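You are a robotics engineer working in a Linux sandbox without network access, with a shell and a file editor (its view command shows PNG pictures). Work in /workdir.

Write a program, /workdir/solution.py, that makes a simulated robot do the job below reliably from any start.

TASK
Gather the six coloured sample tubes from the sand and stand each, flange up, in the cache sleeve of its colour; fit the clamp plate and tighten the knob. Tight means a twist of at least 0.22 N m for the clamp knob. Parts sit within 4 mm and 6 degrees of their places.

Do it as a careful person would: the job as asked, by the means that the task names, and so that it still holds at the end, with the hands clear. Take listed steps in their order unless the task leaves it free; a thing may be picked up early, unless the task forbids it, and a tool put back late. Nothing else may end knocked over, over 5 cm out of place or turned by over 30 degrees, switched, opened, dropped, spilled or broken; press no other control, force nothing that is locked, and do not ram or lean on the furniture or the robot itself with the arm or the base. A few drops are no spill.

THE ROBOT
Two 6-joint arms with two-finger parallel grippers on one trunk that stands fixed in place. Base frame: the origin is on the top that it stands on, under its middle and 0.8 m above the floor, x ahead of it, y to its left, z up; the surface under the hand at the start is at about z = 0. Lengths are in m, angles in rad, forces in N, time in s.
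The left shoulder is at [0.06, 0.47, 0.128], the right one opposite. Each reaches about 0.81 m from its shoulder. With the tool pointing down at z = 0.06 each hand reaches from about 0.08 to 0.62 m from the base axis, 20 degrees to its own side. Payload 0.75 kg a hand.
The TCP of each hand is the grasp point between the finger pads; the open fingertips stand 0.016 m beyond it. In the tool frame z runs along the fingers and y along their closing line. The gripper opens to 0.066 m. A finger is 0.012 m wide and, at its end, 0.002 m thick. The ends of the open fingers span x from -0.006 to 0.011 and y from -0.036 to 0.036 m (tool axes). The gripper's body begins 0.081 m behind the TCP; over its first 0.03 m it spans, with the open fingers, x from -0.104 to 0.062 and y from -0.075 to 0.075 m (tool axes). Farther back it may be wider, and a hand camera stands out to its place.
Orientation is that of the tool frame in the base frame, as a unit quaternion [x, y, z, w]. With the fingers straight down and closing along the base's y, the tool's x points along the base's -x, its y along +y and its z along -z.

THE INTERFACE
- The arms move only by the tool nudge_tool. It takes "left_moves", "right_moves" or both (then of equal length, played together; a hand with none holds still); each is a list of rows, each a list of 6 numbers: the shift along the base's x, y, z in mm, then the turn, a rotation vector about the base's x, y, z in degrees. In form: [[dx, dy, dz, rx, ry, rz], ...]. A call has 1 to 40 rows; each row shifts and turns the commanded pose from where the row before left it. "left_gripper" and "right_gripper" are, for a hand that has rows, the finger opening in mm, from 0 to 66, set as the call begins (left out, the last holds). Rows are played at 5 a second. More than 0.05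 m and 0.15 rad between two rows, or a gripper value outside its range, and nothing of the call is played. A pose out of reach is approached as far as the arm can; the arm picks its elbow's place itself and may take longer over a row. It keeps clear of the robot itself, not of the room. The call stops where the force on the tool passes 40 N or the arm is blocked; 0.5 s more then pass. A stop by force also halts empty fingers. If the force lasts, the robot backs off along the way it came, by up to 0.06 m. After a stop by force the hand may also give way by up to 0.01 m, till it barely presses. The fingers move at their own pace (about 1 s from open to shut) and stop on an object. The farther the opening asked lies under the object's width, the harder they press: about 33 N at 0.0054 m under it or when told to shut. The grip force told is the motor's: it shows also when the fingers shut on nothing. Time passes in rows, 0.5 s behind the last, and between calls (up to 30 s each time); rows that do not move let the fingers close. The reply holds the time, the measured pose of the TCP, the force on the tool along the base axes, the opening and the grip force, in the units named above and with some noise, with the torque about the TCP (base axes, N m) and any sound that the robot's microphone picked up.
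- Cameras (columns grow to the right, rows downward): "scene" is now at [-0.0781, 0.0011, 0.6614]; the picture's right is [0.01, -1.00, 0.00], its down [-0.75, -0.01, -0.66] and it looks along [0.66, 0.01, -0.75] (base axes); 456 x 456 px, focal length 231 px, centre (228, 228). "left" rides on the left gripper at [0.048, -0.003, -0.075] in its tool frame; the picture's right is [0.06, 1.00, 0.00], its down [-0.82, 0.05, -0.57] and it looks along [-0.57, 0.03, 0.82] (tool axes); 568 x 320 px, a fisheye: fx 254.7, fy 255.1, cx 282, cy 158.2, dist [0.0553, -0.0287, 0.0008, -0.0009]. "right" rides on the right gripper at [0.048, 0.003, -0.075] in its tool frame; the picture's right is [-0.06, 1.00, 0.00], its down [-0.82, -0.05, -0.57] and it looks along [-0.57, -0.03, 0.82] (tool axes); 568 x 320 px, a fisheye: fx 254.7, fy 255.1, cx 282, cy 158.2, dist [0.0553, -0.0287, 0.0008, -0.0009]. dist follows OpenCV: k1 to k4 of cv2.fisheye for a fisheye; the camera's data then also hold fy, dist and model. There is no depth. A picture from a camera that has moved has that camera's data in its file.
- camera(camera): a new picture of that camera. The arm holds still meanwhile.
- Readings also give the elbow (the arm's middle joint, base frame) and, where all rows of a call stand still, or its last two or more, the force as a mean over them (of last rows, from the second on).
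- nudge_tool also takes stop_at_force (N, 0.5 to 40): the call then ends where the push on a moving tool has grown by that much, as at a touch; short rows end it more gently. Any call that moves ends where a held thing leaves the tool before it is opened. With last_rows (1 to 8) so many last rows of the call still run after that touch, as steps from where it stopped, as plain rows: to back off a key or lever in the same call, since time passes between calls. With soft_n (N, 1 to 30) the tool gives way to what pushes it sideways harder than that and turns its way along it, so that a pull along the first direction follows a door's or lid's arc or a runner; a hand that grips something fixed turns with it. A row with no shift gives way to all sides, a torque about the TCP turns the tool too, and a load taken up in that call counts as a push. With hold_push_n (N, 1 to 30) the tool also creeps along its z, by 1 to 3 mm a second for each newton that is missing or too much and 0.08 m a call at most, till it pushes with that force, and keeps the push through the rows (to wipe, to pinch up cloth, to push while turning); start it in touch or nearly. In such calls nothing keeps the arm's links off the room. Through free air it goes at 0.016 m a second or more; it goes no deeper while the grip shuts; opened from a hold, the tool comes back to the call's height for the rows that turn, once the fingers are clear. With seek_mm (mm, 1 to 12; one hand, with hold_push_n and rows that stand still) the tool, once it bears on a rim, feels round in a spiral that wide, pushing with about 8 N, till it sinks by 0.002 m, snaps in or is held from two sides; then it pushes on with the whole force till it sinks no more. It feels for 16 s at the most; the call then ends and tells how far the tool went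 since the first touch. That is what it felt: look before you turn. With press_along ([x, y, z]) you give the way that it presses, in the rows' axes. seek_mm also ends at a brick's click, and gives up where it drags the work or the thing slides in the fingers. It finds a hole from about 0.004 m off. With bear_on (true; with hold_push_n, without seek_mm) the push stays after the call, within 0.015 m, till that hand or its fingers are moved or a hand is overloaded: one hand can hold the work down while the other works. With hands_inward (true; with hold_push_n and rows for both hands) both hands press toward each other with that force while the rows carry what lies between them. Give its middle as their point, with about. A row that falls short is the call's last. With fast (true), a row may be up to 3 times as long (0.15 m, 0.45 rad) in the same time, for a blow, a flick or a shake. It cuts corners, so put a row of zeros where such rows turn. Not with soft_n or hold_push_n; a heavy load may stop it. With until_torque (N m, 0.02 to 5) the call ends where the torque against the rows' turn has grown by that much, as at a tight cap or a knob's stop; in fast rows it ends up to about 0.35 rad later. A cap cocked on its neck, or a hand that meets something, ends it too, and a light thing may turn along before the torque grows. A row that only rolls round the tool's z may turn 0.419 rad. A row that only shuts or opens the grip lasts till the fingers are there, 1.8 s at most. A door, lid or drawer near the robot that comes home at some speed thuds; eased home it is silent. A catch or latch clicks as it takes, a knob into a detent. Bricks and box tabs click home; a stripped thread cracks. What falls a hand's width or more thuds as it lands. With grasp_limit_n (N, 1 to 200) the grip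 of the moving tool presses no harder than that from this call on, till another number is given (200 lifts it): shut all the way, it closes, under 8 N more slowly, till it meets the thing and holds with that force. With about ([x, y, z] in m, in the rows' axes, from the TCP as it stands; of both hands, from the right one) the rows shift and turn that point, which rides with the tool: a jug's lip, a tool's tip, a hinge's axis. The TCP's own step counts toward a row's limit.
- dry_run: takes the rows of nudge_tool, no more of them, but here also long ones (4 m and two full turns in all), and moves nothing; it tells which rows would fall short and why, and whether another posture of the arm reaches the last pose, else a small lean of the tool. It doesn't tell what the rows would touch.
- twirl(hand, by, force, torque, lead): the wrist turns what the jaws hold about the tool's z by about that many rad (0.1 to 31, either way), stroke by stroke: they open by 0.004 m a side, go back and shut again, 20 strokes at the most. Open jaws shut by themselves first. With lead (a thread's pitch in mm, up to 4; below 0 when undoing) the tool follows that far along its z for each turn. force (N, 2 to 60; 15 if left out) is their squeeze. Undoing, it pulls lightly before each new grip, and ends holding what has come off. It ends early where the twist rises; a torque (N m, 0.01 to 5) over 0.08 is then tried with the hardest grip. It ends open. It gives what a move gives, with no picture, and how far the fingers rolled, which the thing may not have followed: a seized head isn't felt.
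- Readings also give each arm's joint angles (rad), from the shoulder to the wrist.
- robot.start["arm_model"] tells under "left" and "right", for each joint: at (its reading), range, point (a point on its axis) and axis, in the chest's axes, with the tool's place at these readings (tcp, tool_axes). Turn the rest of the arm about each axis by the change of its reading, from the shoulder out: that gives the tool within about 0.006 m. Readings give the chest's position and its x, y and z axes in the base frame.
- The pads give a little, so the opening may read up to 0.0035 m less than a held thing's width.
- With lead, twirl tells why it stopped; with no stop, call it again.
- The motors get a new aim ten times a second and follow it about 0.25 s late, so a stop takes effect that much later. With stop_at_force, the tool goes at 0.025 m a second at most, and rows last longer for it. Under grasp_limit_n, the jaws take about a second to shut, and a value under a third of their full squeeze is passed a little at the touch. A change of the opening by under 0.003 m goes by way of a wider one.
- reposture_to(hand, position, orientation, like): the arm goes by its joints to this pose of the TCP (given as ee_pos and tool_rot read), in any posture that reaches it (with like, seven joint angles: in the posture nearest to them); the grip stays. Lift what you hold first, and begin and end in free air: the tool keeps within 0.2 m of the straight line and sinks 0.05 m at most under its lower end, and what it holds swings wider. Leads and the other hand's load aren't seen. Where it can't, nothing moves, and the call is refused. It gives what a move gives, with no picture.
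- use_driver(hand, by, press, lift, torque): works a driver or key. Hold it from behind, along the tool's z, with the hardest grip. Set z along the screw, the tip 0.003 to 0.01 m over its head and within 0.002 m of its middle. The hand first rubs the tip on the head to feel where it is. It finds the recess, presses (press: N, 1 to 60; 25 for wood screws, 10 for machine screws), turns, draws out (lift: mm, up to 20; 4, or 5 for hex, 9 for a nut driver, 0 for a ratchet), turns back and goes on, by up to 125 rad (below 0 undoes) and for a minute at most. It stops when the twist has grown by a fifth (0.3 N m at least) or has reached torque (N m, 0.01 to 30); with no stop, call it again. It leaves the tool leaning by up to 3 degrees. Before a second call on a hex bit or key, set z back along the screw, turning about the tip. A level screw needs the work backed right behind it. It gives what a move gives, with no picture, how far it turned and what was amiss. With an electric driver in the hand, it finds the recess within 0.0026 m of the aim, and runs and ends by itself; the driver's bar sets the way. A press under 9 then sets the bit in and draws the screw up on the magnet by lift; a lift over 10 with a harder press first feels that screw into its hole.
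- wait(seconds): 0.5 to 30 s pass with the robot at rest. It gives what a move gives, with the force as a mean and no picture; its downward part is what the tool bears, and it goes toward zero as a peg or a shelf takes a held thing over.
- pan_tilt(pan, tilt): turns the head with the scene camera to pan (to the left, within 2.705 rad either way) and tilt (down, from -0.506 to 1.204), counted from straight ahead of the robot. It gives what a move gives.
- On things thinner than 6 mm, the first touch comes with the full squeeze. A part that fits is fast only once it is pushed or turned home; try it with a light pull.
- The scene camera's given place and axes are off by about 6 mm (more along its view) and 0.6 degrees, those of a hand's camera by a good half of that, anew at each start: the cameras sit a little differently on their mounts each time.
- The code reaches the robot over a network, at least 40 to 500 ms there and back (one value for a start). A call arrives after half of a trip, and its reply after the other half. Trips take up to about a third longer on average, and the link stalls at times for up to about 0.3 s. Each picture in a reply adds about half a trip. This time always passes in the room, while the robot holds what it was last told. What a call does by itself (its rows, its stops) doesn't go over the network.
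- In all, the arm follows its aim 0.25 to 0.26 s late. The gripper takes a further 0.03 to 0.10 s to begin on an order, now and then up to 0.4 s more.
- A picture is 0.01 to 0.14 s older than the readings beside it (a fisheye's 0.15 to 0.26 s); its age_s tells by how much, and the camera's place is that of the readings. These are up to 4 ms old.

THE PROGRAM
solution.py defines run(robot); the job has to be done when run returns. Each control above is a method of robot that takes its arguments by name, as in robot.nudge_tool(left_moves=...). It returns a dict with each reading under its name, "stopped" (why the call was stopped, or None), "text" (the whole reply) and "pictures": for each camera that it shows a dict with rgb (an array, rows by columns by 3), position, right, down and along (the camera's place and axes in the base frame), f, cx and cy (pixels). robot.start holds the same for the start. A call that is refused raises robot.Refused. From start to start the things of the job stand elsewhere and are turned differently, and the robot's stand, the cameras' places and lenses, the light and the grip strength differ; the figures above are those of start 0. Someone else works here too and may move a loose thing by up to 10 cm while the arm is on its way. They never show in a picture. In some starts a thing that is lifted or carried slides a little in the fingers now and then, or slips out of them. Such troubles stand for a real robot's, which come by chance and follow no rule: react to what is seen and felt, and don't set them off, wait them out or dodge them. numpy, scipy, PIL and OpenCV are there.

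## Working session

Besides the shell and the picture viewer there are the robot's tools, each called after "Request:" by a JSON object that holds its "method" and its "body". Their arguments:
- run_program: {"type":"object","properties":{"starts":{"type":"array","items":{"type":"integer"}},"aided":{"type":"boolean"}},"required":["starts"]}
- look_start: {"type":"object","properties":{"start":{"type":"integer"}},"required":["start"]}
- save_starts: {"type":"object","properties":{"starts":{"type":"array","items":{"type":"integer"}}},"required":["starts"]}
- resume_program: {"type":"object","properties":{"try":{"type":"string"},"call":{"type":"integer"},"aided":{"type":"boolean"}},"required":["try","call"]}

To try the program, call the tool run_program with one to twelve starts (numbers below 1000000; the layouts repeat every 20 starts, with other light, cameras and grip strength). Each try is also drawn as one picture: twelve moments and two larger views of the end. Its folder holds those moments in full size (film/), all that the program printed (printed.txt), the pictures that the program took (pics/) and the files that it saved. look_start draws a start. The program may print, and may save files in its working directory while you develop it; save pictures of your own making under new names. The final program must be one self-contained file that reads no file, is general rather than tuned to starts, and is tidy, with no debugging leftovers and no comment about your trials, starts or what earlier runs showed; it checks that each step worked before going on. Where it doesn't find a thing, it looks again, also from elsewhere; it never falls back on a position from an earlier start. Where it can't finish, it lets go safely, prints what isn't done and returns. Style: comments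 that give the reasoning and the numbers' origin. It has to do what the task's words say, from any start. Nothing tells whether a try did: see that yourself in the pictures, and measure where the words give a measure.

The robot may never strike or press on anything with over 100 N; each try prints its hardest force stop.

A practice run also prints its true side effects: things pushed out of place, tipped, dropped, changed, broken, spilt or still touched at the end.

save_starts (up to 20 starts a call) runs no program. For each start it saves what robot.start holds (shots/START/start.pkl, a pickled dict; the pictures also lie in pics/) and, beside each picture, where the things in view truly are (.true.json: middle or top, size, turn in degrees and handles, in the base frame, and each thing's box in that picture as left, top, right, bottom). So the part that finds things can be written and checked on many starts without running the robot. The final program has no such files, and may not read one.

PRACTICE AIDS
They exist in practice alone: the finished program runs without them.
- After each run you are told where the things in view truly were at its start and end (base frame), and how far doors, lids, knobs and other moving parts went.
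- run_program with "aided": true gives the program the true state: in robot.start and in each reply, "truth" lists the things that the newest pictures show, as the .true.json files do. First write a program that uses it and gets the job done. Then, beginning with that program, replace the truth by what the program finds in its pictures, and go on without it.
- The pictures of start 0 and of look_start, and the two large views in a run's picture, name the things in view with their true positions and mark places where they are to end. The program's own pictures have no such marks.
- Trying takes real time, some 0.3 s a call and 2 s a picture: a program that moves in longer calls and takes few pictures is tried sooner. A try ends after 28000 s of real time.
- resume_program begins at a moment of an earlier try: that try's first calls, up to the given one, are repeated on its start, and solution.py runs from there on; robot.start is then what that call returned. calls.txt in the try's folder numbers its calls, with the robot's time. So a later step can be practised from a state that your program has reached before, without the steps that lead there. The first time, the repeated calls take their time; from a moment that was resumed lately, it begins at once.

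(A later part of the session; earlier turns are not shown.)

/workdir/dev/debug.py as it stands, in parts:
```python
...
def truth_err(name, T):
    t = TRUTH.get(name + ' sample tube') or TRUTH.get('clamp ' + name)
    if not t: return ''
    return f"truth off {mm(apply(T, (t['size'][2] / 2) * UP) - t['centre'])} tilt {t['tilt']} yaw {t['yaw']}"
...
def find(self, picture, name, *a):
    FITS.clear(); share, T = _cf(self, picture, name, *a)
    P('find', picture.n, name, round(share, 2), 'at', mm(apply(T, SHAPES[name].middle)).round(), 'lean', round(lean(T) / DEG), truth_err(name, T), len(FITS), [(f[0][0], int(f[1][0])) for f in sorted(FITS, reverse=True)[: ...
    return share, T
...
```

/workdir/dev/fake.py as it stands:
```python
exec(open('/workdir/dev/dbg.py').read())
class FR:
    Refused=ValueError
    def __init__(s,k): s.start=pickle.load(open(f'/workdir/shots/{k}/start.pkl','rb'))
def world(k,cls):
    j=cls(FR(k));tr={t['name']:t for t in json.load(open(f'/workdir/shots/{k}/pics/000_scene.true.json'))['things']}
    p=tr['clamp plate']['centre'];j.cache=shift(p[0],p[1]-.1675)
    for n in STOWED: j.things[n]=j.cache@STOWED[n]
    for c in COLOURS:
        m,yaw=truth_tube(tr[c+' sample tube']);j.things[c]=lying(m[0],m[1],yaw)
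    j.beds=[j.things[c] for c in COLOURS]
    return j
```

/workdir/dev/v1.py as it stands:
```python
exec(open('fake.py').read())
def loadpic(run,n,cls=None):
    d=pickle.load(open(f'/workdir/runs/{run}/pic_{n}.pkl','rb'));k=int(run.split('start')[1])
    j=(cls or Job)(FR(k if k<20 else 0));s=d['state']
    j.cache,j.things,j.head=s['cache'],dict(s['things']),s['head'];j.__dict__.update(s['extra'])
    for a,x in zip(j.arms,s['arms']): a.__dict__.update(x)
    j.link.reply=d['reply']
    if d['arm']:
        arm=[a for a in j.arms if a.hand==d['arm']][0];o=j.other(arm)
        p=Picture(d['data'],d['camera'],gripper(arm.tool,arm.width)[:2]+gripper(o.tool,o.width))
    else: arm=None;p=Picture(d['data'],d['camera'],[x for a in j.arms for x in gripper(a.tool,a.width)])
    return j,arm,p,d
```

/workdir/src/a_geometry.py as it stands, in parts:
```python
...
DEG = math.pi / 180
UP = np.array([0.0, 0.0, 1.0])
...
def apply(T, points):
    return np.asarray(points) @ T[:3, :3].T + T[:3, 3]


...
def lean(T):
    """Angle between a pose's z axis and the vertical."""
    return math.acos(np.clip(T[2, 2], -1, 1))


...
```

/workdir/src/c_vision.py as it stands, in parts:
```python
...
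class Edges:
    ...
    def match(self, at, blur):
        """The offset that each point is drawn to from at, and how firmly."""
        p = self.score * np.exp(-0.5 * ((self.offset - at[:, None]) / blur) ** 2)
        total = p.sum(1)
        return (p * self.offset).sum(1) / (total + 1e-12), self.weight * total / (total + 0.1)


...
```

```bash
cd /workdir/dev && cat > v12.py <<'EOF'
exec(open('v1.py').read())
import re
def terr(name,T,truth):
    t=truth.get(name+' sample tube') or truth.get('clamp '+name)
    return (apply(T,t['size'][2]/2*UP)-t['centre'])*1000 if t else np.full(3,np.nan)
for run in sys.argv[1:]:
    L=open(f'/workdir/runs/{run}/dbg.txt').read().split('\n')
    for l in L:
        m=re.match(r'\[(\d+) .*confirm (\w+) True',l)
        if not m: continue
        n,name=int(m[1]),m[2]
        j,arm,p,d=loadpic(run,n)
        if name not in j.things: continue
        t0=time.time();before=j.things[name];s,T=j.find(p,name,before)
        free=abs(T[2,3]-before[2,3])>.0025 or abs(lean(T)-lean(before))>.02
        print(run,n,name,round(s,2),'err',terr(name,T,d['truth']).round(1),'before',terr(name,before,d['truth']).round(1),'lean',round(lean(T)/DEG,1),'FREE' if free else '',round(time.time()-t0,1),flush=True)
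EOF
timeout 550 python v12.py 013_start11 013_start4 019_start3
```

```text
013_start11 50 yellow 0.61 err [ 2.  -0.3  0.6] before [ 2.6 -1.9 -0.2] lean 86.1  0.4
013_start11 53 yellow 0.56 err [ 2.2 -0.6  1.2] before [ 2.  -0.3  0.6] lean 85.9  5.1
013_start11 70 green 0.74 err [ 4.9 -0.4  0.1] before [ 6.3 -2.5  0. ] lean 86.5  0.3
013_start11 74 green 0.71 err [ 5.1 -1.2  0.4] before [ 4.9 -0.4  0.1] lean 86.8  0.5
013_start11 96 blue 0.58 err [ 3.4 -1.9 -0.4] before [ 3.5 -1.8 -0.7] lean 86.7  4.3
013_start11 100 blue 0.5 err [ 3.2 -1.3  0.5] before [ 3.4 -1.9 -0.4] lean 87.0  5.7
013_start11 117 blue 0.51 err [ 2.9 -0.7 -4.9] before [ 3.2 -2.  -6.8] lean 86.4  4.3
013_start11 119 blue 0.5 err [ 2.3 -1.   1.1] before [ 2.9 -0.7 -4.9] lean 90.6 FREE 3.2
013_start11 132 blue 0.52 err [6.9 0.3 0.2] before [ 5.3 -1.5  1. ] lean 87.1  4.5
013_start11 134 red 0.66 err [ 6.4  0.1 -1.2] before [ 5.8  0.4 -1.4] lean 86.4  0.3
013_start11 137 red 0.62 err [ 5.8 -0.5 -1.2] before [ 6.4  0.1 -1.2] lean 86.1  0.5
013_start11 154 orange 0.62 err [ 5.1 -0.2 -0.7] before [ 5.7 -1.4 -1.2] lean 86.5  0.4
013_start11 156 orange 0.61 err [ 4.7 -0.8 -0.8] before [ 5.1 -0.2 -0.7] lean 86.3  0.4
013_start11 178 blue 0.62 err [4.5 0.8 0.7] before [6.9 0.3 0.2] lean 86.6  0.4
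013_start11 180 blue 0.58 err [4.2 1.1 0.7] before [4.5 0.8 0.7] lean 86.3  4.9
013_start11 199 purple 0.78 err [ 6.7 -0.5 -1. ] before [ 7.2  0.  -1.4] lean 86.3  0.3
013_start11 202 purple 0.77 err [ 5.9 -1.1 -0.6] before [ 6.5 -0.6 -0.5] lean 86.3  0.3
013_start11 210 purple 0.7 err [ 6.5 -1.8 -0.5] before [ 7.6 -0.4 -1.4] lean 86.3  0.3
013_start11 213 purple 0.72 err [ 5.7 -2.5 -0.3] before [ 6.5 -1.8 -0.5] lean 86.4  0.4
013_start4 50 green 0.72 err [-5.8 -0.5  0.1] before [-5.3 -2.2 -0.4] lean 86.6  0.4
013_start4 52 green 0.66 err [-5.4 -0.3  0.4] before [-5.8 -0.5  0.1] lean 86.8  0.5
013_start4 74 blue 0.65 err [-7.3 -0.1 -0.5] before [-7.7  0.4 -0.7] lean 86.9  0.4
013_start4 76 blue 0.58 err [-7.9 -0.2 -0.1] before [-7.2 -0.1 -0.3] lean 86.9  5.6
013_start4 89 blue 0.61 err [-4.9  0.9 -0.1] before [ 2.7 -0.2  0. ] lean 86.6  0.3
013_start4 92 blue 0.57 err [-7.   1.9  0.7] before [-4.9  0.9 -0.1] lean 86.8  5.5
013_start4 95 blue 0.53 err [-7.4  1.8  0.1] before [-7.   1.9  0.7] lean 86.5  4.7
013_start4 116 purple 0.63 err [-4.5  2.6  0.2] before [-6.1  0.9 -0.5] lean 86.6  0.3
013_start4 120 purple 0.54 err [-4.2  2.9  0.9] before [-4.4  2.6  0.6] lean 87.1  4.7
013_start4 141 red 0.71 err [-4.9  0.7 -0.3] before [-6.   1.8 -0.6] lean 86.5  0.3
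013_start4 145 red 0.66 err [-4.8  0.7 -0.5] before [-4.9  0.6 -0.2] lean 86.7  0.4
013_start4 163 orange 0.61 err [-6.4  0.8 -0.1] before [-5.1  1.8 -1.2] lean 86.3  0.3
013_start4 165 orange 0.62 err [-4.9  1.2  0.5] before [-6.4  0.8 -0.1] lean 86.1  0.3
013_start4 184 yellow 0.59 err [-8.   1.4  1.3] before [-7.2 -0.3 -0. ] lean 85.9  5.3
013_start4 186 yellow 0.58 err [-7.5  1.2  1.5] before [-8.   1.4  1.3] lean 85.9  4.7
019_start3 239 plate 0.79 err [-5.7 -1.1 -0.6] before [-6.7 -0.6 -0.7] lean 0.5  0.3
019_start3 241 plate 0.79 err [-6.  -1.3 -1.2] before [-5.6 -1.1 -0.5] lean 0.3  0.3
019_start3 258 knob 0.65 err [-6.  -2.1 -0.8] before [-6.2 -1.2 -0.3] lean 0.2  1.6
019_start3 261 knob 0.67 err [-5.2 -2.5  0.1] before [-6.1 -2.1 -0.8] lean 0.1  2.0
```

```bash
cd /workdir; ls; ls runs | tail -5; wc -l src/* dev/*.py; cat build.sh; cat src/a_geometry.py src/b_things.py
```

```text
build.sh
dev
pics
runs
shots
solution.py
src
src_bak_022
start0
v
017_start3
018_start3
019_start3
020_start3
021_start3
   205 src/a_geometry.py
   159 src/b_things.py
   376 src/c_vision.py
   147 src/d_arm.py
   149 src/e_cell.py
   235 src/f_sight.py
   166 src/g_hands.py
   181 src/h_plan.py
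    68 src/i_tubes.py
   139 src/j_clamp.py
   117 src/k_job.py
    16 dev/a1.py
    18 dev/cal.py
    22 dev/col.py
    17 dev/dbg.py
   156 dev/debug.py
    23 dev/e1.py
    17 dev/e2.py
    11 dev/e3.py
     5 dev/ed.py
    50 dev/exp_base.py
    12 dev/fake.py
    16 dev/geo.py
    61 dev/kin.py
     4 dev/m.py
     8 dev/m2.py
    12 dev/mont.py
    24 dev/t.py
    20 dev/t2.py
     8 dev/t3.py
     9 dev/t4.py
     8 dev/t5.py
     7 dev/t6.py
    12 dev/v1.py
     9 dev/v10.py
    10 dev/v11.py
    16 dev/v12.py
     8 dev/v2.py
     7 dev/v3.py
     8 dev/v4.py
    22 dev/v5.py
     6 dev/v6.py
    10 dev/v7.py
    13 dev/v8.py
     9 dev/v9.py
   124 dev/vis.py
    12 dev/x1.py
     5 dev/x2.py
    25 dev/x3.py
    29 dev/x4.py
    34 dev/x5.py
     5 dev/x6.py
    21 dev/x7.py
  2851 total
#!/bin/bash
# usage: build.sh            -> final solution;  build.sh dev/x.py -> with debug hooks and that run()
cd /workdir
if [ -z "$1" ]; then cat src/[0-9a-z]_*.py > solution.py; else cat src/[0-9a-z]_*.py dev/debug.py "$@" > solution.py; fi
python -m pyflakes solution.py 2>/dev/null | head; python -c "import ast;ast.parse(open('solution.py').read())"; wc -l solution.py
import collections
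import functools
import itertools
import math

import cv2
import numpy as np
from scipy.optimize import least_squares
from scipy.spatial import ConvexHull
from scipy.spatial.transform import Rotation

MM = 0.001
DEG = math.pi / 180
UP = np.array([0.0, 0.0, 1.0])
YAWS = np.arange(-180, 180, 10) * DEG


class Trouble(Exception):
    """A step did not work; the caller may look again and retry."""


# ---------------------------------------------------------------- poses (4 x 4 matrices)

def unit(v):
    return np.asarray(v, float) / (np.linalg.norm(v) + 1e-12)


def turn(v):
    """Rotation matrix of a rotation vector."""
    x, y, z = v
    a = math.sqrt(x * x + y * y + z * z) + 1e-12
    k = np.array([[0, -z, y], [z, 0, -x], [-y, x, 0]]) / a
    return np.eye(3) + math.sin(a) * k + (1 - math.cos(a)) * k @ k


def rotvec(rot):
    return Rotation.from_matrix(rot).as_rotvec()


def pose(rot=np.eye(3), at=(0, 0, 0)):
    T = np.eye(4)
    T[:3, :3], T[:3, 3] = rot, at
    return T


def inverse(T):
    return pose(T[:3, :3].T, -T[:3, 3] @ T[:3, :3])


def apply(T, points):
    return np.asarray(points) @ T[:3, :3].T + T[:3, 3]


def shift(x=0.0, y=0.0, z=0.0):
    return pose(at=(x, y, z))


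def spin(angle):
    return pose(turn((0, 0, angle)))


def small(d):
    """The pose made of a shift d[:3] and a rotation vector d[3:6]."""
    return pose(turn(d[3:6]), d[:3])


def frame(z, x, at=(0, 0, 0)):
    """The pose with this z axis and its x axis as near to x as can be."""
    z = unit(z)
    x = unit(x - z * np.dot(x, z))
    return pose(np.c_[x, np.cross(z, x), z], at)


def heading(azimuth, pitch=0.0):
    """Unit vector along an azimuth, dipping under the horizon by pitch."""
    return np.array([math.cos(azimuth) * math.cos(pitch), math.sin(azimuth) * math.cos(pitch), -math.sin(pitch)])


def aimed(azimuth, pitch, at=(0, 0, 0)):
    """Tool pose along heading(azimuth, pitch), jaws closing level, hand camera underneath."""
    return frame(heading(azimuth, pitch), heading(azimuth, pitch + 90 * DEG), at)


def between(A, B, part):
    return pose(turn(part * rotvec(B[:3, :3] @ A[:3, :3].T)) @ A[:3, :3], A[:3, 3] + part * (B[:3, 3] - A[:3, 3]))


def lean(T):
    """Angle between a pose's z axis and the vertical."""
    return math.acos(np.clip(T[2, 2], -1, 1))


def ramp(x, zero, one):
    return np.clip((x - zero) / (one - zero), 0, 1)


# ---------------------------------------------------------------- the arms

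# Links and ranges of robot.start["arm_model"], turned back to zero angles. The ranges are cut by
# 0.1 to 0.2 rad for the joints' zero errors, and the wrist keeps 0.3 rad from its straight,
# singular posture, through which nudge_tool does not follow.
SIDE = {"left": 1, "right": -1}
UPPER_ARM, FOREARM, HAND = np.array([0.0595, 0.0, 0.3]), 0.3, 0.1998
LOW = np.array([0.0, -1.7, 0.50, -2.8, 0.30, -2.75])
HIGH = np.array([1.9, 1.12, 2.9, 2.8, 2.10, 2.75])


def shoulder(hand):
    return np.array([0.06, 0.47 * SIDE[hand], 0.128])


def forward(hand, q):
    """Tool pose, elbow and wrist centre at the joint angles q."""
    s = SIDE[hand]
    base = turn((0, 0, -s * q[0]))
    elbow = shoulder(hand) + base @ turn((0, q[1], 0)) @ UPPER_ARM
    rot = base @ turn((0, q[1] + q[2], 0))
    wrist = elbow + FOREARM * rot[:, 2]
    rot = rot @ turn((0, 0, -s * q[3])) @ turn((0, q[4], 0)) @ turn((0, 0, -s * q[5]))
    return pose(rot, wrist + HAND * rot[:, 2]), elbow, wrist


def tool_at(hand, q):
    return forward(hand, q)[0]


def solve(hand, T, slack=0.0):
    """Joint angles for a tool pose (elbow up, wrist bent down), or None if out of range."""
    s = SIDE[hand]
    w = T[:3, 3] - HAND * T[:3, 2] - shoulder(hand)
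    upper, kink = np.linalg.norm(UPPER_ARM), math.atan2(UPPER_ARM[0], UPPER_ARM[2])
    c = (w @ w - upper ** 2 - FOREARM ** 2) / (2 * upper * FOREARM)
    if abs(c) > 1:
        return None
    bend, azimuth = math.acos(c), math.atan2(w[1], w[0])
    q2 = (math.atan2(math.hypot(w[0], w[1]), w[2]) - kink
          - math.atan2(FOREARM * math.sin(bend), upper + FOREARM * c))
    m = (turn((0, 0, azimuth)) @ turn((0, q2 + bend + kink, 0))).T @ T[:3, :3]
    q = np.array([-s * azimuth, q2, bend + kink, -s * math.atan2(m[1, 2], m[0, 2]),
                  math.acos(np.clip(m[2, 2], -1, 1)), -s * math.atan2(m[2, 1], -m[2, 0])])
    return q if np.all((q >= LOW - slack) & (q <= HIGH + slack)) else None


def leeway(q):
    """How far the nearest joint is from the end of its working range."""
    return min((q - LOW).min(), (HIGH - q).min())


class Hull:
    """Convex piece of the gripper, from boxes (x0, x1, y0, y1, z) in mm that it is stretched over."""

    def __init__(self, *sections):
        self.corners = MM * np.array([(x, y, s[4]) for s in sections for x in s[:2] for y in s[2:4]], float)
        self.planes = np.unique(ConvexHull(self.corners).equations.round(6), axis=0)

    def distance(self, points):
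        return (points @ self.planes[:, :3].T + self.planes[:, 3]).max(1)

    def cuts(self, origin, points):
        """Which of the lines from origin to the points pass through the piece."""
        start = self.planes[:, :3] @ origin + self.planes[:, 3]
        rate = (points - origin) @ self.planes[:, :3].T + 1e-12
        t = -start / rate
        return np.where(rate < 0, t, 0).max(1, initial=0) < np.where(rate > 0, t, 1).min(1, initial=1)


# The gripper in tool axes: the task's figures, completed from side views by the other hand's camera.
FINGERS = {s: Hull((-6, 11, 0, 3 * s, 16), (-27, 33, 0, 28 * s, -47), (-21, 21, 0, 30 * s, -73)) for s in (1, -1)}
HOUSING = [Hull((-23, 23, -76, 76, -73), (-23, 23, -76, 76, -101)),
           Hull((20, 64, -10, 10, -73), (20, 64, -10, 10, -97)),
           Hull((-115, -35, -28, 28, -96), (-115, -35, -28, 28, -140)),
           Hull((-38, 38, -38, 38, -101), (-38, 38, -38, 38, -225))]


def gripper(T, opening):
    """The gripper's pieces with their poses."""
    return [(FINGERS[s], T @ shift(y=s * opening / 2)) for s in (1, -1)] + [(h, T) for h in HOUSING]


def beads(a, b, radius):
    """Balls (x, y, z, radius) that fill a rod from a to b."""
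    n = 2 + int(np.linalg.norm(np.subtract(b, a)) / (0.9 * radius))
    return np.c_[np.linspace(a, b, n), np.full(n, radius)]


def moved(T, balls):
    return np.c_[apply(T, balls[:, :3]), balls[:, 3]]


def gap(balls, others):
    if not len(balls) or not len(others):
        return 1.0
    square = (balls[:, :3] ** 2).sum(1)[:, None] + (others[:, :3] ** 2).sum(1) - 2 * balls[:, :3] @ others[:, :3].T
    return (np.sqrt(np.maximum(square, 0)) - balls[:, 3:] - others[:, 3]).min()


def arm_balls(hand, q, opening):
    """A whole arm as an obstacle for the other one."""
    T, elbow, wrist = forward(hand, q)
    y = opening / 2
    rods = [((0, s * y, 0.01), (0, s * (y + 0.014), -0.04), 0.018) for s in (1, -1)]
    rods += [((0, -y - 0.014, -0.055), (0, y + 0.014, -0.055), 0.033), ((0, -0.06, -0.087), (0, 0.06, -0.087), 0.03),
             ((0.05, 0, -0.085), (-0.09, 0, -0.12), 0.034), ((0, 0, -0.1), (0, 0, -0.2), 0.05)]
    return np.vstack([moved(T, np.vstack([beads(*r) for r in rods])),
                      beads(wrist, elbow, 0.045), beads(elbow, shoulder(hand), 0.05)])


# ---------------------------------------------------------------- the things, as stacks of cones

COLOURS = ["green", "blue", "purple", "red", "orange", "yellow"]  # the sleeves' order round the post
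PAINTS = COLOURS + ["gold", "grey", "dark", "hole"]


class Shape:
    """Cut cones along z: (x, y, z0, z1, r0, r1) in mm, paint, and the weight of their edges in a fit."""

    def __init__(self, parts):
        self.size = MM * np.array([p[:6] for p in parts], float)
        self.paint = np.array([PAINTS.index(p[6]) for p in parts])
        self.weight = np.array([p[7] for p in parts], float)
        self.middle = self.size[:, 3].max() / 2 * UP

    def points(self, part, along, angle):
        x, y, z0, z1, r0, r1 = self.size[part].T
        r = r0 + along * (r1 - r0)
        return np.c_[x + r * np.cos(angle), y + r * np.sin(angle), z0 + along * (z1 - z0)]

    def skin(self):
        """Points spread over the parts of the main paint, and their normals, as long as the area each stands for."""
        points, normals = [], []
        for x, y, z0, z1, r, _ in self.size[self.paint == self.paint.min()]:
            flat = z1 - z0 < r / 4
            n = 4 if flat else 1 + int((z1 - z0) / 0.012)
            for part, angle in itertools.product((np.arange(n) + 0.5) / n, np.arange(10) * 36 * DEG):
                out = heading(angle + 7 * part)
                if flat:
                    points += [(x, y, z) + r * math.sqrt(part) * out for z in (z0, z1)]
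                    normals += [way * math.pi * r * r / (10 * n) for way in (-UP, UP)]
                else:
                    points.append((x, y, z0 + part * (z1 - z0)) + r * out)
                    normals.append(out * 2 * math.pi * r * (z1 - z0) / (10 * n))
        return np.array(points), np.array(normals)

    def cast(self, eye, rays):
        """Distance to the first part that each ray meets (9 m for none), and that part."""
        x, y, z0, z1, r0, r1 = self.size.T
        slope = (r1 - r0) / (z1 - z0)
        ox, oy, r = eye[0] - x, eye[1] - y, r0 + slope * (eye[2] - z0)
        dx, dy, dz = rays[:, :1], rays[:, 1:2], rays[:, 2:] + 1e-12
        a, b = dx * dx + dy * dy - (slope * dz) ** 2 + 1e-12, dx * ox + dy * oy - r * slope * dz
        root = b * b - a * (ox * ox + oy * oy - r * r)
        t = (-b - np.sqrt(np.maximum(root, 0))) / a
        z = eye[2] + t * dz
        t = np.where((root > 0) & (t > 0) & (z >= z0) & (z <= z1), t, 9.0)
        for level, radius in ((z0, r0), (z1, r1)):
            u = (level - eye[2]) / dz
            t = np.where((u > 0) & (u < t) & ((ox + u * dx) ** 2 + (oy + u * dy) ** 2 <= radius ** 2), u, t)
        return t.min(1), t.argmin(1)

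    def outline(self, eye, density):
        """Samples (part, along, angle, is a flank) on rims and flanks, density of them per radian of view."""
        rows = [np.zeros((0, 4))]
        for k in np.flatnonzero(self.weight):
            x, y, z0, z1, r0, r1 = self.size[k]
            view = eye - (x, y, (z0 + z1) / 2)
            per_m, aside = density / np.linalg.norm(view), math.hypot(view[0], view[1]) + 1e-9
            for end, r in ((0, r0), (1, r1))[int(z1 - z0 < 0.3 * MM):]:
                n = int(np.clip(2 * math.pi * r * per_m, 10, 160))
                rows.append(np.c_[np.full(n, k), np.full(n, end), np.arange(n) * 2 * math.pi / n, np.zeros(n)])
            c = (r0 + (r1 - r0) * (eye[2] - z0) / (z1 - z0)) / aside
            n = int((z1 - z0) * per_m * aside / np.linalg.norm(view))
            for s in (1, -1) if abs(c) < 1 and n else ():
                angle = math.atan2(view[1], view[0]) + s * math.acos(c)
                rows.append(np.c_[np.full(n, k), (np.arange(n) + 0.5) / n, np.full(n, angle), np.ones(n)])
        part, along, angle, flank = np.vstack(rows).T
        return part.astype(int), along, angle, flank


# Sizes were measured by fitting these shapes to hand camera pictures, with the plate's 150 mm as the scale.
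# The cache's origin is on the sand under the post, its x axis points to the green sleeve.
RING, FLOOR, MOUTH, SHOULDER, STUD_TOP = 60 * MM, 30 * MM, 147.8 * MM, 221 * MM, 267 * MM
SLEEVES = {c: RING * heading(i * 60 * DEG) for i, c in enumerate(COLOURS)}
CACHE = Shape([part for c, (x, y, _) in ((c, at / MM) for c, at in SLEEVES.items())
               for part in ((x, y, 128.4, 147.8, 17.2, 17.2, c, 1), (x, y, 34.9, 128.4, 14.4, 14.4, "grey", 0.5),
                            (x, y, 30, 34.9, 18.8, 18.8, c, 0.5))]
              + [(0, 0, 30, 221, 6, 6, "grey", 0.5), (0, 0, 221, 267, 3.6, 3.6, "grey", 0.5)])
# A tube's origin is its tip, and z points to the flange.
TUBE_LENGTH = 195 * MM
TUBES = {c: Shape([(0, 0, 0, 4, 8, 11, "grey", 0.5), (0, 0, 4, 18, 11, 11, "grey", 0.7),
                   (0, 0, 18, 24, 9.5, 9.5, "dark", 0.7), (0, 0, 24, 116, 10, 10, c, 1),
                   (0, 0, 116, 130, 9.5, 9.5, "dark", 0.7), (0, 0, 130, 143, 13.5, 13.5, c, 1),
                   (0, 0, 143, 148, 9.5, 9.5, "dark", 0), (0, 0, 148, 151, 13, 13, "grey", 0),
                   (0, 0, 151, 168, 13.5, 13.5, c, 1), (0, 0, 168, 183, 13, 13, "grey", 0.5),
                   (0, 0, 183, 195, 13, 20.5, "grey", 0.3)]) for c in COLOURS}
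# The origins of plate and knob are the middles of their undersides.
PLATE_HEIGHT, KNOB_HEIGHT = 20 * MM, 24 * MM
PLATE = Shape([(0, 0, 0, 4, 75, 75, "gold", 1), (0, 0, 4, 20, 16, 16, "gold", 1),
               (0, 0, 20, 20.1, 4.5, 4.5, "hole", 1)])
KNOB = Shape([(0, 0, 0, 8, 12, 12, "dark", 1), (0, 0, 8, 24, 20, 20, "dark", 1), (0, 0, 24, 24.1, 4, 4, "hole", 1)])
SHAPES = {**TUBES, "plate": PLATE, "knob": KNOB}
# Where each thing belongs, and where plate and knob are stowed on the cache's foot, the plate on a peg.
PLACES = {**{c: at + FLOOR * UP for c, at in SLEEVES.items()},
          "plate": (FLOOR + TUBE_LENGTH) * UP, "knob": (FLOOR + TUBE_LENGTH + PLATE_HEIGHT) * UP}
THREAD = 7 * MM  # the knob slips onto the stud down to this far over its place, and is screwed from there
PEG = np.array([0, 0.1675, 0.037])
STOWED = {"plate": shift(*PEG + 7 * MM * UP), "knob": shift(-0.082, 0.087, FLOOR)}


def lying(x, y, yaw):
    """A tube with its middle at x, y: it rests on its 11 mm tip and 20.5 mm flange, so it rises by 3 degrees."""
    return frame(heading(yaw, -3 * DEG), -UP, (x, y, 16 * MM)) @ shift(z=-TUBE_LENGTH / 2)


def resting(name, x, y):
    """The poses in which a thing may rest on the sand with its middle over x, y."""
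    if name in COLOURS:
        return [lying(x, y, yaw) for yaw in YAWS[::3]]
    if name == "plate":
        return [shift(x, y)]
    on_side = [frame(heading(yaw), -UP, (x, y, 20 * MM)) @ shift(*-KNOB.middle) for yaw in YAWS[::3]]
    return [shift(x, y), frame(-UP, heading(0), (x, y, KNOB_HEIGHT))] + on_side


def landmarks(name, T):
    """Points of a thing that a camera should see."""
    if name in COLOURS:
        return apply(T, np.outer(np.linspace(0, TUBE_LENGTH, 9), UP))
    radius, top = (0.07, 4 * MM) if name == "plate" else (0.02, KNOB_HEIGHT)
    return apply(T, [radius * heading(a) + top * UP for a in np.arange(8) * 45 * DEG])


def apart(name, A, B):
    """How far apart two poses of a thing are, its turn about its own axis left out."""
    ends = [(0, 0, 0), (TUBE_LENGTH if name in COLOURS else 0.04) * UP]
    return np.linalg.norm(apply(A, ends) - apply(B, ends), axis=1).max()


def disc_balls(x, y, z, radius, ball):
    rings = np.arange(radius - ball, -ball / 2, -1.6 * ball)
    return np.array([(x + r * math.cos(a), y + r * math.sin(a), z, ball) for r in rings
                     for a in np.linspace(0, 2 * math.pi, 1 + int(5 * abs(r) / ball), endpoint=False)])


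# The same things as balls, for keeping clear of them. The cache's foot spans three circles.
FOOT = [(0, 0, 0.085), (0, 0.1675, 0.030), (-0.082, 0.087, 0.022)]
FOOT_BALLS = np.vstack([disc_balls(*(a + k * np.subtract(b, a))[:2], 0.015, a[2] + k * (b[2] - a[2]), 0.015)
                        for a, b, k in ((FOOT[0], FOOT[1], 0), (FOOT[0], FOOT[1], 0.6), (FOOT[0], FOOT[1], 1),
                                        (FOOT[2], FOOT[0], 0), (FOOT[2], FOOT[0], 0.3), (FOOT[2], FOOT[1], 0.4))])
SLEEVE_BALLS = {c: np.vstack([beads(at + FLOOR * UP, at + (MOUTH - 0.015) * UP, 0.017),
                              disc_balls(at[0], at[1], MOUTH - 0.005, 0.018, 0.005)]) for c, at in SLEEVES.items()}
PEG_BALLS = np.vstack([disc_balls(*PEG, 0.022, 0.007), (*PEG + 0.013 * UP, 0.004)])
POST_BALLS = beads(FLOOR * UP, (STUD_TOP - 0.005) * UP, 0.0065)
CACHE_BALLS = np.vstack([FOOT_BALLS, PEG_BALLS, POST_BALLS, *SLEEVE_BALLS.values()])
TUBE_BALLS = np.vstack([beads(0.011 * UP, 0.125 * UP, 0.011), beads(0.135 * UP, 0.18 * UP, 0.014),
                        disc_balls(0, 0, 0.190, 0.021, 0.005)])
BALLS = {**{c: TUBE_BALLS for c in COLOURS},
         "plate": np.vstack([disc_balls(0, 0, 0.002, 0.076, 0.005), disc_balls(0, 0, 0.012, 0.016, 0.008)]),
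         "knob": np.vstack([disc_balls(0, 0, z, 0.021, 0.007) for z in (0.007, 0.017)])}


def lowest(name, T):
    """Height of a thing's lowest point."""
    _, _, z0, z1, r0, r1 = SHAPES[name].size.T
    return T[2, 3] + (np.r_[z0, z1] * T[2, 2] - np.r_[r0, r1] * math.sin(lean(T))).min()
```

```bash
cd /workdir; cat src/c_vision.py
```

```text
# ---------------------------------------------------------------- pictures

# Per paint: hue, the hue errors that count fully and not at all, the saturations that count not at all
# and fully, the least brightness. The sand shares the hue of orange, so that one needs the most saturation,
# and the sand's glow on the black fingers keeps the warm colours from being told in deep shadow.
HUES = {"red": (356, 9, 15, 0.35, 0.55, 0.1), "orange": (28, 10, 15, 0.5, 0.65, 0.1),
        "yellow": (52, 10, 16, 0.3, 0.5, 0.1), "green": (130, 30, 45, 0.2, 0.4, 0.04),
        "blue": (220, 14, 22, 0.35, 0.55, 0.07), "purple": (275, 24, 34, 0.25, 0.45, 0.07)}


def likeness(rgb):
    """For each of PAINTS, how much each colour looks like it (0 to 1)."""
    hsv = cv2.cvtColor(np.ascontiguousarray(rgb, np.float32).reshape(-1, 1, 3), cv2.COLOR_RGB2HSV)
    h, s, v = np.moveaxis(hsv.reshape(rgb.shape), -1, 0)

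    def off(hue):
        return np.abs((h - hue + 180) % 360 - 180)

    maps = [ramp(off(hue), none, full) * ramp(s, s0, s1) * ramp(v, dim, 2.2 * dim)
            for hue, full, none, s0, s1, dim in (HUES[c] for c in COLOURS)]
    grey = np.where(off(30) < 45, ramp(s, 0.32, 0.14), ramp(s, 0.5, 0.3)) * ramp(v, 0.15, 0.3)
    # The plate is yellow metal: it mirrors the sand as a deep orange, and glare drives its green to the limit.
    gold = np.max([maps[-1], ramp(off(38), 16, 10) * ramp(s, 0.65, 0.8) * ramp(v, 0.1, 0.22), ramp(rgb[..., 1], 0.93, 0.98)], 0)
    dark, hole = ramp(v, 0.62, 0.35) * ramp(s * v, 0.22, 0.12), ramp(v, 0.7, 0.4)
    return np.stack(maps + [gold, grey, dark, hole]).astype(np.float32)


def sample(image, uv):
    flat = np.asarray(uv, np.float32).reshape(-1, uv.shape[-2], 2)
    values = cv2.remap(image, flat, None, cv2.INTER_LINEAR, borderMode=cv2.BORDER_REPLICATE)
    return values.reshape(uv.shape[:-1] + image.shape[2:])


class Lens:
    """Pinhole or fisheye projection between camera axes and pixels."""

    def __init__(self, data):
        self.focal = np.array([data["f"], data.get("fy", data["f"])])
        self.centre = np.array([data["cx"], data["cy"]])
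        self.bend = np.r_[np.asarray(data["dist"])[::-1], 1.0] if "dist" in data else None
        self.size = np.array(data["rgb"].shape[1::-1])

    def pixels(self, points):
        if self.bend is None:
            return self.centre + self.focal * points[..., :2] / np.maximum(points[..., 2:], 1e-3)
        r = np.linalg.norm(points[..., :2], axis=-1, keepdims=True) + 1e-12
        angle = np.arctan2(r, points[..., 2:])
        return self.centre + self.focal * points[..., :2] / r * angle * np.polyval(self.bend, angle ** 2)

    def rays(self, uv):
        xy = (uv - self.centre) / self.focal
        r = np.linalg.norm(xy, axis=-1, keepdims=True) + 1e-12
        angle = np.arctan(r)
        if self.bend is not None:
            for _ in range(6):
                angle = r / np.polyval(self.bend, angle ** 2)
        return np.concatenate([np.sin(angle) * xy / r, np.cos(angle)], -1)

    def shows(self, points, border=3):
        """Which points fall into the picture; a fisheye's corners are black from 60 degrees off its axis."""
        uv = self.pixels(points)
        ahead = points[..., 2] > 0.5 * np.linalg.norm(points, axis=-1)
        return ahead & np.all((uv > border) & (uv < self.size - 1 - border), -1)


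def told_pose(data):
    return pose(np.c_[data["right"], data["down"], data["along"]], data["position"])


def hidden(pieces, eye, points):
    """Which points the gripper pieces hide from the eye."""
    mask = np.zeros(len(points), bool)
    for hull, T in pieces:
        back = inverse(T)
        mask |= hull.cuts(apply(back, eye), apply(back, points))
    return mask


def first_hit(bodies, eye, rays):
    """Distance, paint and body (-1 for none) that each ray meets first among the (shape, pose) bodies."""
    far, paint, body = np.full(len(rays), 9.0), np.full(len(rays), -1), np.full(len(rays), -1)
    for i, (shape, T) in enumerate(bodies):
        t, part = shape.cast(apply(inverse(T), eye), rays @ T[:3, :3])
        nearer = t < far
        far[nearer], paint[nearer], body[nearer] = t[nearer], shape.paint[part[nearer]], i
    return far, paint, body


class View:
    """A camera's lens and pose, with the gripper pieces that may be in its way."""

    def __init__(self, lens, camera, pieces):
        self.lens, self.camera, self.pieces = lens, camera, pieces

    def look_from(self, camera):
        """Correct the camera's pose; the grippers keep their places in the picture."""
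        change = camera @ inverse(self.camera)
        self.camera, self.pieces = camera, [(hull, change @ T) for hull, T in self.pieces]

    def pixels(self, points):
        return self.lens.pixels(apply(inverse(self.camera), points))

    def rays(self, uv):
        return self.lens.rays(uv) @ self.camera[:3, :3].T

    def sees(self, points, bodies=(), depth=3 * MM):
        """Which points are in the picture and at most depth behind the surface of a body."""
        eye = self.camera[:3, 3]
        ok = self.lens.shows(apply(inverse(self.camera), points))
        ok[ok] = ~hidden(self.pieces, eye, points[ok])
        far = np.linalg.norm(points[ok] - eye, axis=1)
        ok[ok] = first_hit(bodies, eye, (points[ok] - eye) / far[:, None])[0] > far - depth
        return ok


class Picture(View):
    def __init__(self, data, camera, pieces):
        super().__init__(Lens(data), camera, pieces)
        self.rgb = data["rgb"].astype(np.float32) / 255
        self.like = likeness(self.rgb)


class Edges:
    """Points on one body's outline where the paint changes, each with the three likeliest edges near it."""

    def __init__(self, picture, bodies, index, reach):
        shape, T = bodies[index]
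        eye = picture.camera[:3, 3]
        part, along, angle, flank = shape.outline(apply(inverse(T), eye), picture.lens.focal[0] / 2.5)
        local = shape.points(part, along, angle)
        keep = picture.sees(apply(T, local), bodies)
        part, along, angle, flank, local = (a[keep] for a in (part, along, angle, flank, local))
        uv = picture.pixels(apply(T, local))
        tangent = picture.pixels(apply(T, shape.points(part, along + flank * 1e-3, angle + (1 - flank) * 1e-3))) - uv
        tangent /= np.linalg.norm(tangent, axis=1, keepdims=True) + 1e-12
        normal = np.c_[tangent[:, 1], -tangent[:, 0]]
        # An edge is of use only with one paint for 1.5 px on either side of it.
        a2, a, b, b2 = (first_hit(bodies, eye, picture.rays(uv + e * normal))[1] for e in (-1.5, -0.3, 0.3, 1.5))
        own = shape.paint[part]
        normal[b == own] *= -1
        keep = (a != b) & (a == a2) & (b == b2) & ((a == own) | (b == own))
        beyond = np.where(b == own, a, b)[keep]
        self.local, self.uv, self.normal = local[keep], uv[keep], normal[keep]
        self.weight, self.paint, self.free = shape.weight[part[keep]], own[keep], beyond < 0
        self.offset = self.score = np.zeros((0, 3))
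        if keep.any():
            self.search(picture, tangent[keep], beyond, reach)

    def search(self, picture, tangent, beyond, reach):
        """Score each peak of contrast along the normals by the paints 2 px before and behind it."""
        s = np.arange(-reach - 2, reach + 2.01, 0.5)
        line = self.uv[:, None] + s[:, None] * self.normal[:, None]
        profile = sum(sample(picture.rgb, line + e * tangent[:, None]) for e in (-1, 0, 1)) / 3
        like, rows = likeness(profile), np.arange(len(line))
        inner, outer = like[self.paint, rows], np.where(self.free[:, None], 1, like[beyond, rows])
        g = np.linalg.norm(profile[:, 2:] - profile[:, :-2], axis=2)
        g = (g[:, :-2] + 2 * g[:, 1:-1] + g[:, 2:]) / 4
        g0, g1, g2 = g[:, 1:-3], g[:, 2:-2], g[:, 3:-1]
        # A colour has to end at its edge; grey may go on as bright sand, and a hole lies in a dark knob.
        ends = np.array([1.0] * len(COLOURS) + [0.9, 0.8, 0.8, 0.0])[self.paint, None]
        score = (((g1 > g0) & (g1 >= g2)) * g1 / (g1 + 0.05) * (0.05 + inner[:, :-8])
                 * (1.05 - ends * inner[:, 8:]) * (0.3 + 0.7 * outer[:, 8:]))
        offset = s[4:-4] + np.clip(0.25 * (g0 - g2) / np.minimum(g0 - 2 * g1 + g2, -1e-6), -0.5, 0.5)
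        best = np.argsort(-score, 1)[:, :3]
        self.offset, self.score = np.take_along_axis(offset, best, 1), np.take_along_axis(score, best, 1)

    def match(self, at, blur):
        """The offset that each point is drawn to from at, and how firmly."""
        p = self.score * np.exp(-0.5 * ((self.offset - at[:, None]) / blur) ** 2)
        total = p.sum(1)
        return (p * self.offset).sum(1) / (total + 1e-12), self.weight * total / (total + 0.1)


class Fit:
    """Least squares fit of outlines to a picture's edges.

    place(x) gives the camera's pose and the (shape, pose) bodies for the unknowns x, which are drawn to zero
    with the standard deviations spread. The first count bodies are fitted, the rest only hide things.
    Each body has one more unknown, the width by which blur and glare swell its outline.
    """

    def __init__(self, picture, place, spread, count=1, reaches=(10, 6, 3, 3)):
        n = len(spread)
        prior = np.diag(np.r_[spread, [0.5] * count] ** -2.0)
        x = np.zeros(n + count)
        for reach in reaches:
            camera, bodies = place(x[:n])
            picture.look_from(camera)
            edges = [Edges(picture, bodies, i, reach) for i in range(count)]
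            slopes = [np.zeros((len(e.uv), n + count)) for e in edges]
            for k in range(n):
                camera, bodies = place(x[:n] + 1e-5 * np.eye(n)[k])
                for e, J, (_, T) in zip(edges, slopes, bodies):
                    uv = picture.lens.pixels(apply(inverse(camera) @ T, e.local))
                    J[:, k] = ((uv - e.uv) * e.normal).sum(1) / 1e-5
            for i, (e, J) in enumerate(zip(edges, slopes)):
                J[:, n + i] = e.free
            start = np.r_[x[:n], np.zeros(count)]
            for blur in np.geomspace(reach / 2, max(0.7, reach / 6), 8):
                info, pull = np.zeros_like(prior), np.zeros(n + count)
                for e, J in zip(edges, slopes):
                    target, weight = e.match(J @ (x - start), blur)
                    # Neighbouring points err alike, so five of them count as one.
                    weighted = J.T * weight / (5 * blur ** 2)
                    info += weighted @ J
                    pull += weighted @ (target + J @ start)
                x = np.linalg.solve(info + prior, pull)
        self.x = x[:n]
        self.camera, self.bodies = place(self.x)
        picture.look_from(self.camera)
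        self.covariance = np.linalg.inv(info + prior)[:n, :n]
        # Per body: how many outline points found their edge, and which share of those in view that is.
        self.found = [e.match(J @ (x - start), 0.8)[1].sum() for e, J in zip(edges, slopes)]
        self.share = [found / (e.weight.sum() + 5) for found, e in zip(self.found, edges)]


def swing_onto(picture, bodies, span=60):
    """Turn the camera by up to span pixels, so that the bodies' colours fall on the picture's."""
    v, u = np.mgrid[0:picture.lens.size[1]:2, 0:picture.lens.size[0]:2]
    uv = np.stack([u, v], -1).reshape(-1, 2).astype(float)
    paint = first_hit(bodies, picture.camera[:3, 3], picture.rays(uv))[1].reshape(u.shape)
    pad, total = span // 2, np.zeros((span + 1, span + 1))
    for i in range(len(COLOURS)):
        mask = (paint == i).astype(np.float32)
        image = np.pad(picture.like[i, ::2, ::2], pad)
        template = 1.5 * mask - 0.5 * cv2.dilate(mask, np.ones((5, 5)))
        total += cv2.matchTemplate(image, template, cv2.TM_CCORR) / (mask.sum() + 30)
    coloured = ((paint >= 0) & (paint < len(COLOURS))).ravel()
    if coloured.any():
        middle = uv[coloured].mean(0)
        seen = middle + 2 * (np.array(np.unravel_index(total.argmax(), total.shape))[::-1] - pad)
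        picture.look_from(picture.camera @ pose(turn(np.cross(*picture.lens.rays(np.array([seen, middle]))))))


class Cover:
    """Rates poses of a thing by how much of its colour, and how little else, they cover in a picture."""

    STEP = 3  # pixels from one sample of the picture to the next

    def __init__(self, picture, shape, others=()):
        self.picture, self.eye, self.middle = picture, picture.camera[:3, 3], shape.middle
        self.points, self.normals = shape.skin()
        v, u = np.mgrid[1:picture.lens.size[1]:self.STEP, 1:picture.lens.size[0]:self.STEP]
        self.rays = picture.rays(np.c_[u.ravel(), v.ravel()].astype(float))
        self.depth, paint = (a.reshape(u.shape) for a in first_hit(others, self.eye, self.rays)[:2])
        # Deep shadow tells nothing, and neither does the colour that a known thing accounts for.
        self.gain = picture.like[shape.paint.min(), v, u] - 0.4 * ramp(picture.rgb[v, u].max(-1), 0.08, 0.2)
        known = cv2.dilate(((paint >= 0) & (paint <= PAINTS.index("gold"))).astype(np.uint8), np.ones((3, 3))) > 0
        self.gain[known] = np.minimum(self.gain[known], 0)

    def __call__(self, poses):
        turns = np.swapaxes(poses[..., :3, :3], -1, -2)
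        points = self.points @ turns + poses[..., None, :3, 3]
        far = np.linalg.norm(points - self.eye, axis=-1)
        area = np.maximum(((self.eye - points) * (self.normals @ turns)).sum(-1), 0) / far ** 3
        local = apply(inverse(self.picture.camera), points)
        shown = self.picture.lens.shows(local)
        u, v = np.moveaxis(shown[..., None] * (self.picture.lens.pixels(local) / self.STEP).astype(int), -1, 0)
        score = (area * self.gain[v, u] * (shown & (far < self.depth[v, u]))).sum(-1)
        return np.where(points[..., 2].min(-1) > -5 * MM, score, -1)

    def hunt(self, random, count):
        """Poses in any attitude that cover well: random ones on the rays to the colour, bettered by random steps."""
        def steps(n, reach, angle):
            T = np.tile(np.eye(4), (n, 1, 1))
            T[:, :3, :3] = Rotation.from_rotvec(random.normal(0, angle, (n, 3))).as_matrix()
            T[:, :3, 3] = random.normal(0, reach, (n, 3)) + self.middle - T[:, :3, :3] @ self.middle
            return T

        chance = ((self.gain.ravel() > 0.3) & (self.rays[:, 2] < -0.1)).astype(float)
        if not chance.any():
            return []
        rays = self.rays[random.choice(len(chance), 4000, p=chance / chance.sum())]
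        heights = min(STUD_TOP, self.eye[2] - 0.05) * random.random((len(rays), 1)) ** 1.5
        poses = steps(len(rays), 0.01, 3)
        poses[:, :3, 3] += self.eye + rays * (heights - self.eye[2]) / rays[:, 2:] - self.middle
        poses = poses[np.argsort(-self(poses))[:16]]
        for scale in np.geomspace(1, 0.08, 24):
            trials = np.concatenate([poses[:, None], poses[:, None] @ steps(60, 0.02 * scale, 0.3 * scale)], 1)
            poses = trials[np.arange(len(poses)), self(trials).argmax(1)]
        best = []
        for T in poses[np.argsort(-self(poses))]:
            if all(abs(T[:3, 2] @ B[:3, 2]) < 0.98 or np.linalg.norm((T - B)[:3] @ np.r_[self.middle, 1]) > 0.025 for B in best):
                best.append(T)
        flip = shift(*2 * self.middle) @ pose(turn((math.pi, 0, 0)))
        return [P for T in best[:count] for P in (T, T @ flip)]


class Plan:
    """The picture redrawn as seen from above, for things at height z within the arms' working area."""

    CELL = 3.5 * MM

    def __init__(self, picture, z, bodies=()):
        x, y = np.meshgrid(np.arange(0.1, 0.72, self.CELL), np.arange(-0.54, 0.54, self.CELL), indexing="ij")
        self.points = np.stack([x, y, np.full_like(x, z)], -1)
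        self.picture, self.uv = picture, picture.pixels(self.points)
        coarse = self.points[::2, ::2]
        seen = picture.sees(coarse.reshape(-1, 3), bodies).reshape(coarse.shape[:2])
        self.seen = np.kron(seen, np.ones((2, 2)))[:x.shape[0], :x.shape[1]].astype(np.float32)

    @classmethod
    def stencil(cls, radius):
        n = int(radius / cls.CELL)
        return np.mgrid[-n:n + 1, -n:n + 1] * cls.CELL

    def paint(self, name):
        return sample(self.picture.like[PAINTS.index(name)], self.uv) * self.seen

    @staticmethod
    def contrast(image, inner, outer):
        """For each cell, the image's mean under the inner stencil less that under the outer one."""
        return cv2.filter2D(image, -1, (inner / inner.sum() - outer / outer.sum()).astype(np.float32))

    def peaks(self, score, count):
        """The cells of the highest peaks that lie at least 40 mm apart."""
        tops = np.argwhere((score == cv2.dilate(score, np.ones((23, 23)))) & (score > 0.12))
        return sorted(map(tuple, tops), key=lambda cell: -score[cell])[:count]


def spot_cache(picture):
    """Rough pose of the cache, where the six collars' colours form their ring, or None."""
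    plan = Plan(picture, MOUTH - 8 * MM)
    r = np.hypot(*Plan.stencil(0.035))
    blobs = {c: np.clip(Plan.contrast(plan.paint(c), r < 0.017, (r > 0.026) & (r < 0.035)), 0, 0.6) for c in COLOURS}
    yaws = np.arange(0, 360, 4) * DEG
    scores = np.array([sum(np.roll(blobs[c], -np.round(apply(spin(yaw), at)[:2] / Plan.CELL).astype(int), (0, 1))
                           for c, at in SLEEVES.items()) for yaw in yaws])
    k, i, j = np.unravel_index(scores.argmax(), scores.shape)
    # A collar scores 0.6 at most, so this takes three of them.
    return shift(*plan.points[i, j, :2]) @ spin(yaws[k]) if scores.max() > 1.4 else None


def spot_tube(plan, colour, count):
    """Rough poses of a lying tube by its coloured stretches, each with the flange at either end."""
    x, y = Plan.stencil(0.105)
    shape, image, yaws, scores = TUBES[colour], plan.paint(colour), np.arange(0, 360, 6) * DEG, []
    painted = shape.size[shape.paint == PAINTS.index(colour)]
    for yaw in yaws:
        along = x * math.cos(yaw) + y * math.sin(yaw) + TUBE_LENGTH / 2
        aside = np.abs(y * math.cos(yaw) - x * math.sin(yaw))
        mask = sum((along > z0) & (along < z1) & (aside < r) for _, _, z0, z1, r, _ in painted)
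        scores.append(Plan.contrast(image, mask, (along > 0) & (along < TUBE_LENGTH) & (aside < 0.024) & (mask == 0)))
    scores = np.array(scores)
    poses = []
    for cell in plan.peaks(scores.max(0), count):
        near = np.linalg.norm(plan.points - plan.points[cell], axis=2) < 0.05
        best = scores[:, cell[0], cell[1]].argmax()
        for k in (best, (best + len(yaws) // 2) % len(yaws)):
            poses.append(lying(*plan.points[near][scores[k][near].argmax(), :2], yaws[k]))
    return poses


def spot_disc(plan, paint, radius, count):
    """Rough middles of round patches of one paint in the plan's plane."""
    r = np.hypot(*Plan.stencil(radius + 0.015))
    score = Plan.contrast(plan.paint(paint), r < radius, (r > radius + 0.005) & (r < radius + 0.015))
    return [plan.points[cell] for cell in plan.peaks(score, count)]


def fit_thing(picture, shape, guess, spread, others=(), reaches=(10, 6, 3, 3)):
    """Pose of one thing with the camera's pose taken as known.

    spread: shifts in m along the base's axes, then turns about them round the thing's middle.
    """
    middle = shift(*apply(guess, shape.middle))
    camera = picture.camera
    return Fit(picture, lambda x: (camera, [(shape, middle @ small(x) @ inverse(middle) @ guess), *others]),
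               spread, 1, reaches)


def fit_camera(picture, camera, bodies, spread, reaches=(10, 6, 3, 3)):
    """Pose of the camera from the first body, whose pose is taken as known."""
    return Fit(picture, lambda x: (camera @ small(x), bodies), np.repeat(spread, 3), 1, reaches)
```

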